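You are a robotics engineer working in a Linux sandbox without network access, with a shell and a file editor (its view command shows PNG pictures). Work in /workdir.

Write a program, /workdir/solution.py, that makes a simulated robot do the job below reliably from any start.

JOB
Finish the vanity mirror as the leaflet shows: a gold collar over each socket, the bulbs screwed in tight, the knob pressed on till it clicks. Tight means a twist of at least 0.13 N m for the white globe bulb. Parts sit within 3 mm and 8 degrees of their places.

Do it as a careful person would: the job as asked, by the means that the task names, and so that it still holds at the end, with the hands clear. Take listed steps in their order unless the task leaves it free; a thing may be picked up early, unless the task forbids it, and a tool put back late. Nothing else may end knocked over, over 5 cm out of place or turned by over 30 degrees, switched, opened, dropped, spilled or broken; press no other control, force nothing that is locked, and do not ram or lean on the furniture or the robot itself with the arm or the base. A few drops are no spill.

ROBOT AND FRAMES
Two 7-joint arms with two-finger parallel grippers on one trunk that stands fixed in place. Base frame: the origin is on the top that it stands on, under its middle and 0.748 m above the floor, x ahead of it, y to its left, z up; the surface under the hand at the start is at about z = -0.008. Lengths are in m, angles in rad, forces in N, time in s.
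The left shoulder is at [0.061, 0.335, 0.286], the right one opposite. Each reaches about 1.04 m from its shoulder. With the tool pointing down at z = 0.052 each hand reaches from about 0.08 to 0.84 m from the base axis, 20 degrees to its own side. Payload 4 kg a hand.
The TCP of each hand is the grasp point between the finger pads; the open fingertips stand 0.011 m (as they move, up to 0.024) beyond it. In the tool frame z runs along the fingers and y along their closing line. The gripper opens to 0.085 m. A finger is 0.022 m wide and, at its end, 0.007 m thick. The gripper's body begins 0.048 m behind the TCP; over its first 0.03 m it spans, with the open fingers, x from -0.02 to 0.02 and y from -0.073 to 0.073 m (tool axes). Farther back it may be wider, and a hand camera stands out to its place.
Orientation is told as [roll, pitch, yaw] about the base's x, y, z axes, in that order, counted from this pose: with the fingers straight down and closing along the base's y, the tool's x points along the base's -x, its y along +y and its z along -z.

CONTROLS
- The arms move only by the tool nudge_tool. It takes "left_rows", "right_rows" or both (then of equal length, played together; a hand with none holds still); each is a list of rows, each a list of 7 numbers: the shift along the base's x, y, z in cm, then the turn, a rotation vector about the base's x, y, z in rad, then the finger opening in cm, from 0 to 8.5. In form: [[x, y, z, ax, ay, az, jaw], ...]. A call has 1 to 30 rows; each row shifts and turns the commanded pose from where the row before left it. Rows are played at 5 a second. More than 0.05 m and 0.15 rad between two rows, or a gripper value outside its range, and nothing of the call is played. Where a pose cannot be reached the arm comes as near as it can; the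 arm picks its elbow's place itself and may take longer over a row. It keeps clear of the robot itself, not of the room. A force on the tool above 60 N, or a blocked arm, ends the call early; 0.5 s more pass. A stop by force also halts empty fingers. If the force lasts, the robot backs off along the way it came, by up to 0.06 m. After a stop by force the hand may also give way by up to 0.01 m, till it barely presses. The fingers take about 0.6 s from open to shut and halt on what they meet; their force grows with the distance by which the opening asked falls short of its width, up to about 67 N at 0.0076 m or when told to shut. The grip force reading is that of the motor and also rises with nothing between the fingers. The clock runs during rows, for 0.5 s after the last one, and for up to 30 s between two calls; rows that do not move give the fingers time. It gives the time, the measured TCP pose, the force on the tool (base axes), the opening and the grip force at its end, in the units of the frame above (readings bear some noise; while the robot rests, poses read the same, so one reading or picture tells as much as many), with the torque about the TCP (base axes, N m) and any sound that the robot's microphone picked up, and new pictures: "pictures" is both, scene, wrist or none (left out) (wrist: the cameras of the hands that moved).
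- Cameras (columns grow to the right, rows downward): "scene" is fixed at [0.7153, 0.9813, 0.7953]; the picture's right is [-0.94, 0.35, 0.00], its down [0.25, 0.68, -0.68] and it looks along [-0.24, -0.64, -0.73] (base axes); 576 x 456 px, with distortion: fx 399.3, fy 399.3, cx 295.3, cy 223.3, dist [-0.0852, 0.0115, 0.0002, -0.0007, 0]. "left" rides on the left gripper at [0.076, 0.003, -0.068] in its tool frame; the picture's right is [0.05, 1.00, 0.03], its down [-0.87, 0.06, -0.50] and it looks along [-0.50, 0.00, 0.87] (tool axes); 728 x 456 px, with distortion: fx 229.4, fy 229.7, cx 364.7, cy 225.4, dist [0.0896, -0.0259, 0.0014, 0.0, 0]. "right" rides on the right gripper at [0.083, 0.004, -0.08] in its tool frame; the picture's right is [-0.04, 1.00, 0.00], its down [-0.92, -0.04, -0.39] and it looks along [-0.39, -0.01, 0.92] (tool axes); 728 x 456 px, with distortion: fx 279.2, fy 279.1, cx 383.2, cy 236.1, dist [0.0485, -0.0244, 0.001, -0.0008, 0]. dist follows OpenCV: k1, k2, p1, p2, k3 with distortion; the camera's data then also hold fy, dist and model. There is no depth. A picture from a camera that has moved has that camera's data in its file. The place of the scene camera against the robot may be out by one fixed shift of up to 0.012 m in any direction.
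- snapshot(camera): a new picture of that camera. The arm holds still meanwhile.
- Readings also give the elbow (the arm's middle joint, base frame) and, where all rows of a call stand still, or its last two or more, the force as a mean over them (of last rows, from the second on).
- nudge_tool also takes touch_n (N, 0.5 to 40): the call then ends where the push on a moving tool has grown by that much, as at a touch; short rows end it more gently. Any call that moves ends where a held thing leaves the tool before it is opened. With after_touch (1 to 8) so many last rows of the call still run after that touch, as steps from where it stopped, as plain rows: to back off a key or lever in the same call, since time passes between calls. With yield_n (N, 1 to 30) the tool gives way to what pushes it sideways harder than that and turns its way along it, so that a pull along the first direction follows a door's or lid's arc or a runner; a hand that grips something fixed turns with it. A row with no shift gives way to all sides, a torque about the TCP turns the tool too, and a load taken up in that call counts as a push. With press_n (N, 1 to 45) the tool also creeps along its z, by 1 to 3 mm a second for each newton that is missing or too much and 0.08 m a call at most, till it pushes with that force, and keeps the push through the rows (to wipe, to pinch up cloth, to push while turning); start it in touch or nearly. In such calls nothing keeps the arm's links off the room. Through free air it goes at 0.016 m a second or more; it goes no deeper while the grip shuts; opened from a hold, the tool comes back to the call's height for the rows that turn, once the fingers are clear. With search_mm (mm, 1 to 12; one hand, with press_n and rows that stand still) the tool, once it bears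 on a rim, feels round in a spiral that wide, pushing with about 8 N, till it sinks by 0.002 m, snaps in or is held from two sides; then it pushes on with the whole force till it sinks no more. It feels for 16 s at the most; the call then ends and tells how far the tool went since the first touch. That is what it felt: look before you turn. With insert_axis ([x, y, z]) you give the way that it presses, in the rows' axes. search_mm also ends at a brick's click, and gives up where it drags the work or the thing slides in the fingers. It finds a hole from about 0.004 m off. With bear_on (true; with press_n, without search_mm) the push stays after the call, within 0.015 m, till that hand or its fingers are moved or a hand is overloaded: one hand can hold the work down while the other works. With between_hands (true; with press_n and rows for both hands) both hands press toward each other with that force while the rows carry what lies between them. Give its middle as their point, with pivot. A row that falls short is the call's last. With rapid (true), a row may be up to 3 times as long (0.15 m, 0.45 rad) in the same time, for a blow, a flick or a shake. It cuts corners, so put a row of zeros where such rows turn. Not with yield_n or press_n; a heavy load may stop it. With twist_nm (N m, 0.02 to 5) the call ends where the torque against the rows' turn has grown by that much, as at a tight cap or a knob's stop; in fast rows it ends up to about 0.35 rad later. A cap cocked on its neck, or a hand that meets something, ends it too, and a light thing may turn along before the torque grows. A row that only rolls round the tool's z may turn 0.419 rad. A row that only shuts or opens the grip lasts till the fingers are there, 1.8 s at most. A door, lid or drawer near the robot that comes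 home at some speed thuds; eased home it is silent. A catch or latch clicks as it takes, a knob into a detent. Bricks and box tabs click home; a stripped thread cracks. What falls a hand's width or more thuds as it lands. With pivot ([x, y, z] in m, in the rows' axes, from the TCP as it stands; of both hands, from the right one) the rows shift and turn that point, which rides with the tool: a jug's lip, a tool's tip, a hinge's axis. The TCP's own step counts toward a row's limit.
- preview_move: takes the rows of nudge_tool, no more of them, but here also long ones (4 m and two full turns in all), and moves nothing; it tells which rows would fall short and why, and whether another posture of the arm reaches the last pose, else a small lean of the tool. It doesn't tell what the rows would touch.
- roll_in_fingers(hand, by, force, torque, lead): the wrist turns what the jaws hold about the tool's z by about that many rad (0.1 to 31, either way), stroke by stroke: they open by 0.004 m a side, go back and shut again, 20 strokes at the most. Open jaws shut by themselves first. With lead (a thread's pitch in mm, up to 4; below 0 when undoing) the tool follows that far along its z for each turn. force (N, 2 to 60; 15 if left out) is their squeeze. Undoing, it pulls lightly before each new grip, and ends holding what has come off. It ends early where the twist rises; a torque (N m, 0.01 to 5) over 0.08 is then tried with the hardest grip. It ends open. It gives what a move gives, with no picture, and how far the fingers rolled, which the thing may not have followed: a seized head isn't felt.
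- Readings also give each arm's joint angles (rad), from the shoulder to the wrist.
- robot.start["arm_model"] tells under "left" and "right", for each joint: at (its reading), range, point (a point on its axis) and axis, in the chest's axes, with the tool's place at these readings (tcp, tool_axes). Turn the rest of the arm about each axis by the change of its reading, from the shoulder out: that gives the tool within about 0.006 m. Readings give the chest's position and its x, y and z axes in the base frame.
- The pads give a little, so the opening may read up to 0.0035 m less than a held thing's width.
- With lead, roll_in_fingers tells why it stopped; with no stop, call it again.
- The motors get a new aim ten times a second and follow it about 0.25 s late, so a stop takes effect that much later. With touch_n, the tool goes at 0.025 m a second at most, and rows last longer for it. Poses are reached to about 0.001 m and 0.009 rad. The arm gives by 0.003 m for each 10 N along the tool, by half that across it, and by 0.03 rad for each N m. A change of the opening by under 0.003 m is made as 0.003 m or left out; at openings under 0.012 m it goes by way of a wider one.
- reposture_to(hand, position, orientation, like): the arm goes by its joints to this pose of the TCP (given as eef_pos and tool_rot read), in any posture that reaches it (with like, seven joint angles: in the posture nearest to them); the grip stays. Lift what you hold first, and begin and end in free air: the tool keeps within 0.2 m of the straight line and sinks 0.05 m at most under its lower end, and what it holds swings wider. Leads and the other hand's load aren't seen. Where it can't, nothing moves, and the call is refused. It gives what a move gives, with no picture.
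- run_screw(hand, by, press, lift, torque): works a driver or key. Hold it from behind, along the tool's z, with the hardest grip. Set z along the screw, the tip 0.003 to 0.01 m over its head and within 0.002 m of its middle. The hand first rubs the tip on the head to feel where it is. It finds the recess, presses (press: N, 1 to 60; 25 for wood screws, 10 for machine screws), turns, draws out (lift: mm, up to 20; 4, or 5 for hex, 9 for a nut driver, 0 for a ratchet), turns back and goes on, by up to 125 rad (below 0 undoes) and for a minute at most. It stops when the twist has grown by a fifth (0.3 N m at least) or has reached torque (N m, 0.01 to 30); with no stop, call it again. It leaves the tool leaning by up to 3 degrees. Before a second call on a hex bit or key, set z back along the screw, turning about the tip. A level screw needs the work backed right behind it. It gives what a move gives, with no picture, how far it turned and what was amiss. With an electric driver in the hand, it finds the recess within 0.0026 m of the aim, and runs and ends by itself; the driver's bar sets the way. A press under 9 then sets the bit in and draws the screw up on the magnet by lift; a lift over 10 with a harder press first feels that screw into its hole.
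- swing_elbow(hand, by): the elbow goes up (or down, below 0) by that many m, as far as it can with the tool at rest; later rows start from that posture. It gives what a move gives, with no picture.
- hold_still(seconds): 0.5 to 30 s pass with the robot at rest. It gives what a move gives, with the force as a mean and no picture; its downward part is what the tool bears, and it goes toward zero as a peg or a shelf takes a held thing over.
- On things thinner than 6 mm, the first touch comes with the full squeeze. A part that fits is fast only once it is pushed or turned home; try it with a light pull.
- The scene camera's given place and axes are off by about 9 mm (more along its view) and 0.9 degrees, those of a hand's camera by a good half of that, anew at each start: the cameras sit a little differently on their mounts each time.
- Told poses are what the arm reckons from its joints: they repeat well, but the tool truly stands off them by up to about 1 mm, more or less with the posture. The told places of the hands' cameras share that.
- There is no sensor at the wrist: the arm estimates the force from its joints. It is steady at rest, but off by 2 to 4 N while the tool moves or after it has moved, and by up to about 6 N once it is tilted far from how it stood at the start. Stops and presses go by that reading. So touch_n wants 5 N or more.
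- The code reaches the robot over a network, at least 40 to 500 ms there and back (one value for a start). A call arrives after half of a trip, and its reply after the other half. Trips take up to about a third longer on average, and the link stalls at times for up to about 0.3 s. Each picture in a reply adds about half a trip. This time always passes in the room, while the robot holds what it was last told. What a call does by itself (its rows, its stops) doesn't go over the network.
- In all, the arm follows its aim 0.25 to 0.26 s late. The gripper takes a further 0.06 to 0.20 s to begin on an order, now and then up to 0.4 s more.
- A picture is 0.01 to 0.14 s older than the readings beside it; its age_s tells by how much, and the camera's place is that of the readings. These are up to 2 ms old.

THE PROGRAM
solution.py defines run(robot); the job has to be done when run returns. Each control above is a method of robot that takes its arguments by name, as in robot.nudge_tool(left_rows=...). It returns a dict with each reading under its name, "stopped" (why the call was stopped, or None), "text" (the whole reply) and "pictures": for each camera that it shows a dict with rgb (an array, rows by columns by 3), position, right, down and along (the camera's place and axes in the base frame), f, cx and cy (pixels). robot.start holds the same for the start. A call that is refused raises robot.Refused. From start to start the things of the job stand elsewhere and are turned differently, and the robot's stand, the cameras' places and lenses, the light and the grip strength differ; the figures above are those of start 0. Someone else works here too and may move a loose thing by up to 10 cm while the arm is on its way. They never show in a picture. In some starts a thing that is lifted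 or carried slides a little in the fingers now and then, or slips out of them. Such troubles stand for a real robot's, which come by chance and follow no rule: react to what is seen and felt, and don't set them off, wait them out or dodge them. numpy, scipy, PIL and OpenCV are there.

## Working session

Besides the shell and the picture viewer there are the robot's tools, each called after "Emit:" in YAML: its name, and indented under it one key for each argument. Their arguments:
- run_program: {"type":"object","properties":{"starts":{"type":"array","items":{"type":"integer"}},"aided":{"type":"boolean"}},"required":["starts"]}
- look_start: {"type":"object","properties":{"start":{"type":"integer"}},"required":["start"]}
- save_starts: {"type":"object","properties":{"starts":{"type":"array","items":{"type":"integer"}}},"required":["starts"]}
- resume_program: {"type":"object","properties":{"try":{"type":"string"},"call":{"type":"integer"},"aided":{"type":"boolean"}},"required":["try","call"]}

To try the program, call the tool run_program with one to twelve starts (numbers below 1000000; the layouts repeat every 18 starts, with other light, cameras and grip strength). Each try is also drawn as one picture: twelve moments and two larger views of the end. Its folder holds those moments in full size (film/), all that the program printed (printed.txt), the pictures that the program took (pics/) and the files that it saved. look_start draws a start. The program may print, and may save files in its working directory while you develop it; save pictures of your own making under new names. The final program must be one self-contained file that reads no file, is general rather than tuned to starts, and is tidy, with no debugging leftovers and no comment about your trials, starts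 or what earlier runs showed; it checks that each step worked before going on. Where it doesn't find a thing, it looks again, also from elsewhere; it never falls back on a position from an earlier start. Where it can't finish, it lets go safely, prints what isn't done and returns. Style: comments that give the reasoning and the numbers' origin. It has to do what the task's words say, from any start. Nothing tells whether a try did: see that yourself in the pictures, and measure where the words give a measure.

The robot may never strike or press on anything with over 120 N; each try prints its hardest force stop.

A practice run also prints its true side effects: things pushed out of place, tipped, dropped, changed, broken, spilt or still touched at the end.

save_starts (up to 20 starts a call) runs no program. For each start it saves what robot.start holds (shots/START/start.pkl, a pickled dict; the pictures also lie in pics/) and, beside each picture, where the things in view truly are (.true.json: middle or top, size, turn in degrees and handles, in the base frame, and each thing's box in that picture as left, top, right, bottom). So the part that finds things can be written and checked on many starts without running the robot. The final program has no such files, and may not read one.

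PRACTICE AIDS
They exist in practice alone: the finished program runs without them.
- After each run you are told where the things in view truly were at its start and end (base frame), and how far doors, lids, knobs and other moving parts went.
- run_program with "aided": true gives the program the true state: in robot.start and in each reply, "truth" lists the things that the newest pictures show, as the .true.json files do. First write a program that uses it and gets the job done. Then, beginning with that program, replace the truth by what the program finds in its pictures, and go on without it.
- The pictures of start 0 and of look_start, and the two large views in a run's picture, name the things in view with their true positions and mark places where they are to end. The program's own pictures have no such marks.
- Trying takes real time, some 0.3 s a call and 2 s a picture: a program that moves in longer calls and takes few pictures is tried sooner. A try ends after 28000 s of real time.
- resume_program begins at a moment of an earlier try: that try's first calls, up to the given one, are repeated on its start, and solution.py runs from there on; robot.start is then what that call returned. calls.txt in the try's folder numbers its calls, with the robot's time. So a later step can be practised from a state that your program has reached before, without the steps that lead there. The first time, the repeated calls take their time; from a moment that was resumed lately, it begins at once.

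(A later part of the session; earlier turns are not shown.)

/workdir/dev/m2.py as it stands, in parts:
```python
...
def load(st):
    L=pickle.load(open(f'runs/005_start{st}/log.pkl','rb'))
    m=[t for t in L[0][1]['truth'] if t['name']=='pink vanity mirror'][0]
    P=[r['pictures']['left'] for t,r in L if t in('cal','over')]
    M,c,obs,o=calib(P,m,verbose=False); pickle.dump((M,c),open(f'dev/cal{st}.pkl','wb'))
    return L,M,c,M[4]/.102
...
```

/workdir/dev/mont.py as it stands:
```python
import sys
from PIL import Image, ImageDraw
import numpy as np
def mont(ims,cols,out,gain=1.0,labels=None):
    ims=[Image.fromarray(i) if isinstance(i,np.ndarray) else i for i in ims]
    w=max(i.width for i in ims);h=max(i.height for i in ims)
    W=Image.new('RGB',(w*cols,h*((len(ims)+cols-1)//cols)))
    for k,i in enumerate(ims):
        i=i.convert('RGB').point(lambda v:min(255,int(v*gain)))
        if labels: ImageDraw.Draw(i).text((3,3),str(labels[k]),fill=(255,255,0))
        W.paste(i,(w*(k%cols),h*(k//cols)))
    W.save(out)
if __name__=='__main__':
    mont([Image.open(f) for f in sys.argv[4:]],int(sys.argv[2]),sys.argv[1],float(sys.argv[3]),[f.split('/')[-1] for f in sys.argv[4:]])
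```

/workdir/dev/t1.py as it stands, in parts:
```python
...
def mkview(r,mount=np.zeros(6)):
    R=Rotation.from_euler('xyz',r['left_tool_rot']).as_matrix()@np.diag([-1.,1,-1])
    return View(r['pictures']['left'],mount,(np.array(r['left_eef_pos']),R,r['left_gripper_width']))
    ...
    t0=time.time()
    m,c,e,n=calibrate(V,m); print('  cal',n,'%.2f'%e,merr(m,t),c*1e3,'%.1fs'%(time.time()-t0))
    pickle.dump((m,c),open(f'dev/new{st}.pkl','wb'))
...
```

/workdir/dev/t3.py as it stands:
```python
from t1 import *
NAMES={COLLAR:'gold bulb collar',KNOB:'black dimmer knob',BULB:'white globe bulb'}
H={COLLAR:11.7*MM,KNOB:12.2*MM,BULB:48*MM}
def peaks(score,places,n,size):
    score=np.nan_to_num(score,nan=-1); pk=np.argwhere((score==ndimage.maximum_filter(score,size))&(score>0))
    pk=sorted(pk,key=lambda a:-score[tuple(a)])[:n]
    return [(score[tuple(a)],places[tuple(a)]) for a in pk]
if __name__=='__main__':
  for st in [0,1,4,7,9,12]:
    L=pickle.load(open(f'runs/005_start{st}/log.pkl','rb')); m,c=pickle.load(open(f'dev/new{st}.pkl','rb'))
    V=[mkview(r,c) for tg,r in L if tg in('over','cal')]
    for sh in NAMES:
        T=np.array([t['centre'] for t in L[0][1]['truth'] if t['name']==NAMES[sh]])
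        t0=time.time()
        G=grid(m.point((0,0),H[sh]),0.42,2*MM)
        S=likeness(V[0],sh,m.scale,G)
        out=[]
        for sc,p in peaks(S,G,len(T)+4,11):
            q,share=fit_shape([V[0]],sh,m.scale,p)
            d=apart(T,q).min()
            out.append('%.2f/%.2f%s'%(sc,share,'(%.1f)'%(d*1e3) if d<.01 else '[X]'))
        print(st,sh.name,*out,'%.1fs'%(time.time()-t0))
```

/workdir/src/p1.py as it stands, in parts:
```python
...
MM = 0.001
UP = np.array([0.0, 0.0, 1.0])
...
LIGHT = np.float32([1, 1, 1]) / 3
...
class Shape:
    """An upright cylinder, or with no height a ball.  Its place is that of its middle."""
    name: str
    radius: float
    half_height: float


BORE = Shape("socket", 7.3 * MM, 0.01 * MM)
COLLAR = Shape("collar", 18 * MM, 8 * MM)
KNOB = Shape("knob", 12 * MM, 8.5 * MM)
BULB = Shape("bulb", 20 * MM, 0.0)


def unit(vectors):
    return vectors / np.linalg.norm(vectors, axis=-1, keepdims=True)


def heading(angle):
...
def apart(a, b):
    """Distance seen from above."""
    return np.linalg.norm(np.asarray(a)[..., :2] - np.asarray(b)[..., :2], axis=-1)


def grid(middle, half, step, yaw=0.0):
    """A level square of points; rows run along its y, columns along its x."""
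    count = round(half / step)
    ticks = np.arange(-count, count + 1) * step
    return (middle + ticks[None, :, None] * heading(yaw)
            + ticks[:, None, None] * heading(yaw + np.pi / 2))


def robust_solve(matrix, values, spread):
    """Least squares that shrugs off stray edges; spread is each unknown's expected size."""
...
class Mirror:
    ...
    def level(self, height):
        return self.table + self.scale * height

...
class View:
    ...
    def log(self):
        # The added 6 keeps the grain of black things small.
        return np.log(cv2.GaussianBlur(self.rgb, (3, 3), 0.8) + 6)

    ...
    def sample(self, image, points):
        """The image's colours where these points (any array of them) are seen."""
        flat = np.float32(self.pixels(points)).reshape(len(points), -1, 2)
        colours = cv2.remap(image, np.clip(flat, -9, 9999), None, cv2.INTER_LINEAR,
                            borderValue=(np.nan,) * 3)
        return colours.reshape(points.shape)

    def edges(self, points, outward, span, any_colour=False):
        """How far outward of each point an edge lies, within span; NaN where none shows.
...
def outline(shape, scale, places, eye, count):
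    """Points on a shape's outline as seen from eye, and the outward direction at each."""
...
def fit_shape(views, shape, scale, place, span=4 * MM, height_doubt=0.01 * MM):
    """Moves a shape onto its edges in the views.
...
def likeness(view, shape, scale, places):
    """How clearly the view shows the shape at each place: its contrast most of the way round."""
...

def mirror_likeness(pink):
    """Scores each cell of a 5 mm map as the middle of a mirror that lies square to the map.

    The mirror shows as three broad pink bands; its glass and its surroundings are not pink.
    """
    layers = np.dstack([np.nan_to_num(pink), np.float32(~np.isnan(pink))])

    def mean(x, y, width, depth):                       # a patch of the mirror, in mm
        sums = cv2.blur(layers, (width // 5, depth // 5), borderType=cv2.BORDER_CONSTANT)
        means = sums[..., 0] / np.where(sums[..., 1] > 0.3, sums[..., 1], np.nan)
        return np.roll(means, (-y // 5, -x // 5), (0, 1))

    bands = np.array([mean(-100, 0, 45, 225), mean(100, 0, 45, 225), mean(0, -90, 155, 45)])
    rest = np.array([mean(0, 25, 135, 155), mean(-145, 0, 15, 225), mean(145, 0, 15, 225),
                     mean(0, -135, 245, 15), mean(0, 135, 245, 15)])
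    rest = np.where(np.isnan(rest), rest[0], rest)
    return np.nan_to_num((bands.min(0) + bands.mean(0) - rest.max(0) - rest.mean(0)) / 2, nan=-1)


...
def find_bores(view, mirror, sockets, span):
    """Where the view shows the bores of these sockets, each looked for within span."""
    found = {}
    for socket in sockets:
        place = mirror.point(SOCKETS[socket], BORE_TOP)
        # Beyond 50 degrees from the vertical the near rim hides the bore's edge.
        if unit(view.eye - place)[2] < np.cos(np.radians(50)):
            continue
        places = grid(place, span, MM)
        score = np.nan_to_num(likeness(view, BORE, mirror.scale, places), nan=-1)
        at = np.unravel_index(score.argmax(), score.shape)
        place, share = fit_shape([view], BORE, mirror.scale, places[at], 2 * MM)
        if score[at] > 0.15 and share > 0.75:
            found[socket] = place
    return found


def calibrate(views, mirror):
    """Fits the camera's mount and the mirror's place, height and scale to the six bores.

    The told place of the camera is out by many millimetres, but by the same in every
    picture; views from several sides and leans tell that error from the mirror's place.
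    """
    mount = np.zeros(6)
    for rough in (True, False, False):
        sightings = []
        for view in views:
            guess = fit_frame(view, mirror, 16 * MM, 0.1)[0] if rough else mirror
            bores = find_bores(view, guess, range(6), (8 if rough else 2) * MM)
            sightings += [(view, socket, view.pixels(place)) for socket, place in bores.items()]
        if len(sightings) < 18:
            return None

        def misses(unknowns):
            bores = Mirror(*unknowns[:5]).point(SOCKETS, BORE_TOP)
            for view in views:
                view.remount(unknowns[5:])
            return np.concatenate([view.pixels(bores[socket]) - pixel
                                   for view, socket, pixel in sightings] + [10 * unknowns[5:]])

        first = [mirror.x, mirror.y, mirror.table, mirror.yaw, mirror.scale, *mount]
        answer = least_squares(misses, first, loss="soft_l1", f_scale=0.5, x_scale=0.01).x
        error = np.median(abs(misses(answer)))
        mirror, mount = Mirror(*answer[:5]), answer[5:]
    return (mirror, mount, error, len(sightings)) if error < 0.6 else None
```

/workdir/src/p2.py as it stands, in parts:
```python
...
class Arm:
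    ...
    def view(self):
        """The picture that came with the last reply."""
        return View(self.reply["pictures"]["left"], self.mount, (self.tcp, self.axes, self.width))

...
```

```bash
cd /workdir && python3 - <<'E'
s=open('src/p1.py').read()
s=s.replace("return (mirror, mount, error, len(sightings)) if error < 0.6 else None","return (mirror, mount) if error < 0.6 else None")
s=s.replace('''    half_height: float


BORE = Shape("socket", 7.3 * MM, 0.01 * MM)
COLLAR = Shape("collar", 18 * MM, 8 * MM)
KNOB = Shape("knob", 12 * MM, 8.5 * MM)
BULB = Shape("bulb", 20 * MM, 0.0)
''','''    half_height: float
    contrast: float         # the least likeness that counts: about half of what it usually shows


BORE = Shape("socket", 7.3 * MM, 0.01 * MM, 0.15)
COLLAR = Shape("collar", 18 * MM, 8 * MM, 0.13)
KNOB = Shape("knob", 12 * MM, 8.5 * MM, 0.35)
BULB = Shape("bulb", 20 * MM, 0.0, 0.14)
STEM = 42 * MM                          # from the globe's middle to the bulb's tip
TRAY_FLOOR, TRAY_RIM, GLOBE_IN_TRAY = np.array([3.7, 15, 48]) * MM
GLOBE_LOOSE, GLOBE_TIGHT = np.array([80, 72]) * MM      # in a socket, before and after screwing
PITCH = 2.8 * MM
''')
s=s.replace("if score[at] > 0.15 and share > 0.75:","if score[at] > BORE.contrast and share > 0.75:")
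s=s.replace('''def mirror_likeness(pink):''','''def find_shapes(view, shape, scale, places):
    """The shapes that the view shows on a grid of places, the clearest first."""
    score = np.nan_to_num(likeness(view, shape, scale, places))
    peaks = (score == ndimage.maximum_filter(score, 11)) & (score > shape.contrast)
    found = []
    for contrast, place in sorted(zip(score[peaks], places[peaks]), key=lambda p: -p[0])[:20]:
        place, share = fit_shape([view], shape, scale, place)
        found.append((contrast * (0.5 + share), place))
    return sorted((pair for pair in found if pair[0] > 1.3 * shape.contrast), key=lambda p: -p[0])


def find_ledges(view, middle):
    """Points near middle, at its height, where the view shows a sharp edge such as a rim."""
    points = grid(middle, 50 * MM, MM)
    light = view.sample(view.log, points) @ LIGHT
    slope = ndimage.gaussian_gradient_magnitude(light, 0.8, truncate=2.5)
    # Shadows fade by up to 4 percent a millimetre; a rim's edge is twice as sharp or more.
    return points[::2, ::2][slope[::2, ::2] > 0.06]


def mirror_likeness(pink):''')
open('src/p1.py','w').write(s)
E
sed -i 's/m,c,e,n=calibrate(V,m)/m,c=calibrate(V,m);e=n=0/' dev/t1.py
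cat > dev/t4.py <<'E'
from t3 import *
ims=[]
for st in [0,1,4,7,9,12]:
    L=pickle.load(open(f'runs/005_start{st}/log.pkl','rb')); m,c=pickle.load(open(f'dev/new{st}.pkl','rb')); D=dict(L)
    v=mkview(D['high gold bulb collar'],c)
    T=np.array([t['centre'] for t in D['high gold bulb collar']['truth'] if t['name']==NAMES[COLLAR]]); p=T[apart(T,v.eye).argmin()].copy(); p[2]=m.level(.0135)
    G=grid(p,.05,MM/3); im=np.nan_to_num(v.sample(v.rgb,G)*1.4).clip(0,255).astype(np.uint8)
    for q in find_ledges(v,p): cv2.circle(im,tuple(np.int32(((q-p)[:2]/MM*3+150).round())),1,(255,0,0),-1)
    ims.append(im)
    for sh in NAMES:
        A,B=mkview(D['high '+NAMES[sh]],c),mkview(D['hover '+NAMES[sh]],c)
        T=np.array([t['centre'] for t in D['hover '+NAMES[sh]]['truth'] if t['name']==NAMES[sh]]); t=T[apart(T,B.hand[0]).argmin()].copy(); t[2]=m.level(H[sh])
        o=[fit_shape(V,sh,m.scale,t+[.001,-.001,0],3*MM,hd) for V,hd in(([A],1e-5),([B],1e-5),([A,B],.003))]
        Hh=mkview(D['held '+NAMES[sh]],c); tcp,R,_=Hh.hand
        T=np.array([t['centre'] for t in D['held '+NAMES[sh]]['truth'] if t['name']==NAMES[sh]]); th=T[np.linalg.norm(T-tcp,axis=1).argmin()]+(.011*m.scale*UP if sh is BULB else 0)
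        h=[fit_shape([Hh],sh,m.scale,th,3*MM,hd) for hd in(1e-5,.005)]
        print(st,sh.name,*['%s %.2f'%(np.round((q-t)*1e3,1),s) for q,s in o],'like %.2f %.2f'%(likeness(A,sh,m.scale,t[None])[0],likeness(B,sh,m.scale,t[None])[0]),'held',*['%s %.2f'%(np.round((q-th)@R*1e3,1),s) for q,s in h])
mont(ims,6,'v/a.png')
E
python3 dev/t4.py
```

```text
0 collar [ 0.3 -0.7 -0. ] 0.75 [-0.1  0.1 -0. ] 0.50 [ 1.7 -2.1 -4.4] 0.76 like 0.40 0.49 held [-0.1 -1.5  0. ] 0.27 [-5.  -0.2  5.6] 0.50
0 knob [ 0.4 -0.5 -0. ] 1.00 [-0.1 -0.4 -0. ] 1.00 [ 1.3 -1.8 -3.5] 1.00 like 0.79 0.94 held [-0.  -0.6  0. ] 0.54 [-3.6 -0.7  4.3] 0.52
0 bulb [-0.5 -0.1  0. ] 1.00 [-0.7 -0.1  0. ] 1.00 [-1.1  0.4  1.6] 1.00 like 0.31 0.35 held [-0.3 -0.5  0. ] 1.00 [ 1.5 -0.4 -3.3] 1.00
1 collar [ 0.1  0.1 -0. ] 0.81 [ 0.5 -0.3 -0. ] 0.52 [ 1.5 -0.5 -2.7] 0.80 like 0.50 0.57 held [-1.   2.6  0. ] 0.48 [-4.6  1.9  4.1] 0.69
1 knob [ 0.5  1.  -0. ] 1.00 [ 0.5  1.2 -0. ] 1.00 [ 1.1  0.6 -1.6] 1.00 like 0.83 0.79 held [-0.   1.4  0. ] 0.50 [-2.4  1.2  2.9] 0.48
1 bulb [ 0.4 -0.9  0. ] 1.00 [ 0.1 -1.   0. ] 1.00 [-0.4 -0.4  1.9] 1.00 like 0.37 0.35 held [-1.6 -0.  -0. ] 1.00 [ 0.  -0.1 -3.7] 1.00
4 collar [-0.6 -0.9 -0. ] 0.29 [ 0.6  0.3 -0. ] 0.40 [ 2.8 -1.4 -5. ] 0.40 like 0.00 0.47 held [-0.7  1.1  0. ] 0.29 [-3.4  1.1  5. ] 0.62
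4 knob [ 0.2  1.  -0. ] 1.00 [-0.2  1.  -0. ] 1.00 [ 0.8  0.1 -2.2] 1.00 like 0.79 0.74 held [ 1.5  0.9 -0. ] 0.35 [-2.4  0.8  4.5] 0.52
4 bulb [ 1.1 -0.1  0. ] 1.00 [0.9 0.1 0. ] 1.00 [ 1.1 -0.  -0.2] 1.00 like 0.40 0.47 held [ 0.1  1.1 -0. ] 0.50 [-0.6  1.1  1. ] 0.46
7 collar [ 0.9  0.6 -0. ] 0.83 [ 0.6  0.7 -0. ] 0.65 [ 1.6 -0.4 -2.3] 0.81 like 0.49 0.61 held [-0.5  1.5  0. ] 0.17 [-4.6 -0.1  4.4] 0.50
7 knob [ 0.8  0.3 -0. ] 1.00 [ 1.2  0.2 -0. ] 1.00 [ 1.   0.3 -0. ] 1.00 like 0.79 0.62 held [-0.4  1.1 -0. ] 0.27 [ 3.8  1.4 -3.2] 0.31
7 bulb [0.7 0.2 0. ] 1.00 [0.8 0.4 0. ] 0.98 [0.5 0.7 0.8] 0.99 like 0.47 0.57 held [ 0.6  0.5 -0. ] 0.42 [-0.3  0.5  0.8] 0.42
9 collar [ 0.2  0.9 -0. ] 0.88 [ 0.9  0.5 -0. ] 0.67 [ 1.5 -0.1 -3.5] 0.81 like 0.47 0.54 held [-0.6  1.6 -0. ] 0.25 [-3.9  0.9  4.3] 0.52
9 knob [-0.3  0.4 -0. ] 1.00 [-0.4  0.6 -0. ] 1.00 [ 0.4 -0.2 -2. ] 1.00 like 0.89 0.84 held [ 0.3  0.2 -0. ] 0.48 [-2.1  0.1  3. ] 0.48
9 bulb [ 0.4 -0.6  0. ] 1.00 [ 0.7 -0.8  0. ] 1.00 [-0.2 -0.   1.9] 1.00 like 0.37 0.42 held [-0.4  0.8 -0. ] 0.33 [-0.2  0.8 -0.3] 0.31
12 collar [ 0.3 -0.1 -0. ] 0.88 [ 0.3 -0.2 -0. ] 0.69 [ 1.3 -1.  -2.7] 0.86 like 0.45 0.51 held [ 0.7 -0.9 -0. ] 0.31 [-4.8 -0.3  6. ] 0.50
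12 knob [-0.8  0.1 -0. ] 1.00 [-0.4  0.4 -0. ] 1.00 [-0.2 -0.1 -0.9] 1.00 like 0.81 0.91 held [ 0.7 -0.2  0. ] 0.50 [-2.  -0.3  3.2] 0.50
12 bulb [0.2 0.1 0. ] 1.00 [ 0.6 -0.1  0. ] 0.98 [-0.5  0.9  2.2] 0.99 like 0.53 0.59 held [-0.4  0.4  0. ] 1.00 [ 1.6  0.4 -3.8] 1.00
```

View /workdir/v/a.png

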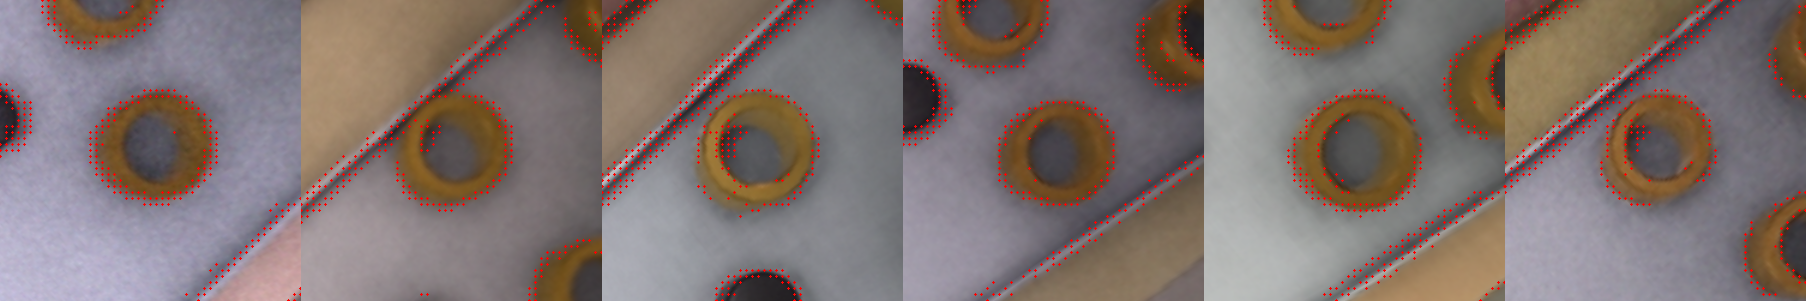

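```bash
cd /workdir && cat > dev/t5.py <<'E'
from t3 import *
from dataclasses import replace
import p1
def fit(views,sh,k,place):
    place=np.array(place); isb=sh is BULB
    for reach in (3e-3,2e-3,1.5e-3,1.5e-3):
        rows=[];off=[]
        for v in views:
            P,O=outline(sh,k,place,v.eye,48); f=v.edges(P,O,reach,isb); s=~np.isnan(f)
            si=P-v.eye; N=O-UP*((O*si).sum(1)/si[:,2])[:,None]
            rows.append(np.c_[N,np.ones(48),N[:,2]*np.sign(P[:,2]-place[2])][s]); off.append(f[s])
        a,ms=robust_solve(np.vstack(rows),np.concatenate(off),[.01,.01,.01,.01,1e-7 if isb else .01])
        place=place+a[:3]; sh=replace(sh,radius=sh.radius+a[3]/k,half_height=0 if isb else sh.half_height+a[4]/k)
    i=np.cumsum([len(o) for o in off])[:-1]
    return place,sh,[np.median(x)*1e3 for x in np.split(ms,i)],np.median(abs(ms))*1e3
for sh in NAMES:
  for st in [0,1,4,7,9,12]:
    L=pickle.load(open(f'runs/005_start{st}/log.pkl','rb')); m,c=pickle.load(open(f'dev/new{st}.pkl','rb')); D=dict(L)
    i=[t for t,r in L].index('hover '+NAMES[sh])
    A,B,C=mkview(L[i-1][1],c),mkview(L[i][1],c),mkview(L[i+2][1],c)
    T=np.array([t['centre'] for t in L[i][1]['truth'] if t['name']==NAMES[sh]]); t=T[apart(T,B.hand[0]).argmin()].copy(); t[2]=m.level(H[sh])
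    p,s2,g,r=fit([A,B],sh,m.scale,t)
    print(st,sh.name,np.round((p-t)*1e3,1),'r %.2f h %.2f'%(s2.radius*1e3,s2.half_height*1e3),np.round(g,2),'res %.2f'%r,end=' | ')
    p,s2,g,r=fit([mkview(L[j][1],c) for j in (2,3,4)]+[A,B],sh,m.scale,t)
    print(np.round((p-t)*1e3,1),'r %.2f h %.2f'%(s2.radius*1e3,s2.half_height*1e3),np.round(g,2))
E
python3 dev/t5.py 2>/dev/null
```

```text
0 collar [ 0.7 -1.2 -1.4] r 17.89 h 6.74 [0.   0.02] res 0.23 | [ 0.8 -0.6 -0.2] r 17.77 h 6.30 [-0.03  0.34   nan  0.24 -0.  ]
1 collar [ 0.5  0.3 -0.1] r 17.20 h 7.80 [ 0.04 -0.01] res 0.17 | [0.2 0.1 0.1] r 17.89 h 6.06 [-0.35  0.03   nan  0.02  0.17]
4 collar [-2.4  2.7  2.6] r 15.83 h 8.46 [ 0.25 -0.02] res 0.36 | [-0.2  0.4 -1.4] r 15.92 h 9.32 [-1.02 -0.06   nan  0.2  -0.03]
7 collar [0.8 0.8 0.7] r 18.05 h 6.07 [-0.01  0.01] res 0.21 | [0.5 0.6 0.4] r 17.73 h 6.91 [ 0.    0.38   nan -0.01 -0.01]
9 collar [ 0.9  0.4 -1.4] r 18.09 h 6.40 [0.01 0.01] res 0.22 | [ 0.6  0.6 -0.8] r 17.94 h 6.75 [ 0.01  0.01   nan  0.01 -0.01]
12 collar [ 0.6 -0.3 -0.3] r 17.98 h 6.46 [ 0.01 -0.01] res 0.17 | [0.1 0.1 0.6] r 17.84 h 6.50 [-0.04  0.03   nan  0.   -0.01]
0 knob [ 1.  -1.4 -2.5] r 11.76 h 8.17 [-0.  0.] res 0.01 | [ 0.4 -0.7 -0.4] r 11.74 h 7.68 [  nan  0.25   nan -0.02  0.03]
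1 knob [0.5 1.1 0.1] r 11.65 h 7.86 [ 0. -0.] res 0.01 | [ 0.6  0.9 -0.7] r 11.68 h 7.76 [-0.42  0.01   nan -0.    0.16]
4 knob [ 0.3  0.6 -0.9] r 11.70 h 8.10 [-0.01 -0.02] res 0.09 | [ 0.4  0.4 -1.3] r 11.72 h 8.11 [  nan -0.29   nan -0.02  0.01]
7 knob [0.6 0.9 1.5] r 11.63 h 7.75 [-0. -0.] res 0.01 | [0.9 0.3 0.3] r 11.62 h 8.03 [-0.01  0.02   nan  0.   -0.  ]
9 knob [ 0.   0.1 -0.9] r 11.77 h 8.10 [-0.  0.] res 0.01 | [ 0.1  0.  -1.3] r 11.76 h 8.21 [ 0.55   nan   nan -0.02 -0.01]
12 knob [-0.6  0.3  0.3] r 11.78 h 7.90 [0.   0.02] res 0.14 | [-0.8  0.3  0.3] r 11.67 h 8.13 [-0.22 -0.03   nan  0.01  0.  ]
0 bulb [-0.4 -0.4 -0.6] r 20.34 h 0.00 [-0.06  0.15] res 0.15 | [-0.6 -0.2 -0. ] r 20.27 h 0.00 [  nan   nan -0.04 -0.02  0.04]
1 bulb [ 0.9 -1.5 -1.9] r 20.48 h 0.00 [-0.01  0.  ] res 0.02 | [ 0.7 -1.3 -1.1] r 20.40 h 0.00 [  nan -0.84  0.38 -0.    0.01]
4 bulb [ 1.4 -0.4 -1. ] r 20.39 h 0.00 [-0. -0.] res 0.00 | [ 1.2 -0.3 -0.5] r 20.31 h 0.00 [  nan -0.35  0.3   0.    0.  ]
7 bulb [ 1.   0.1 -0.4] r 20.48 h 0.00 [-0.01 -0.  ] res 0.02 | [ 0.9  0.1 -0.1] r 20.51 h 0.00 [  nan  0.49  0.01 -0.   -0.  ]
9 bulb [-0.2 -0.   1.7] r 20.07 h 0.00 [0.01 0.01] res 0.01 | [ 0.6 -0.7 -0. ] r 20.34 h 0.00 [  nan  0.01  1.12 -0.01  0.02]
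12 bulb [-0.3  0.7  1.7] r 20.20 h 0.00 [-0.  0.] res 0.02 | [ 0.4 -0.   0.1] r 20.49 h 0.00 [  nan -0.02  0.42 -0.02 -0.01]
```

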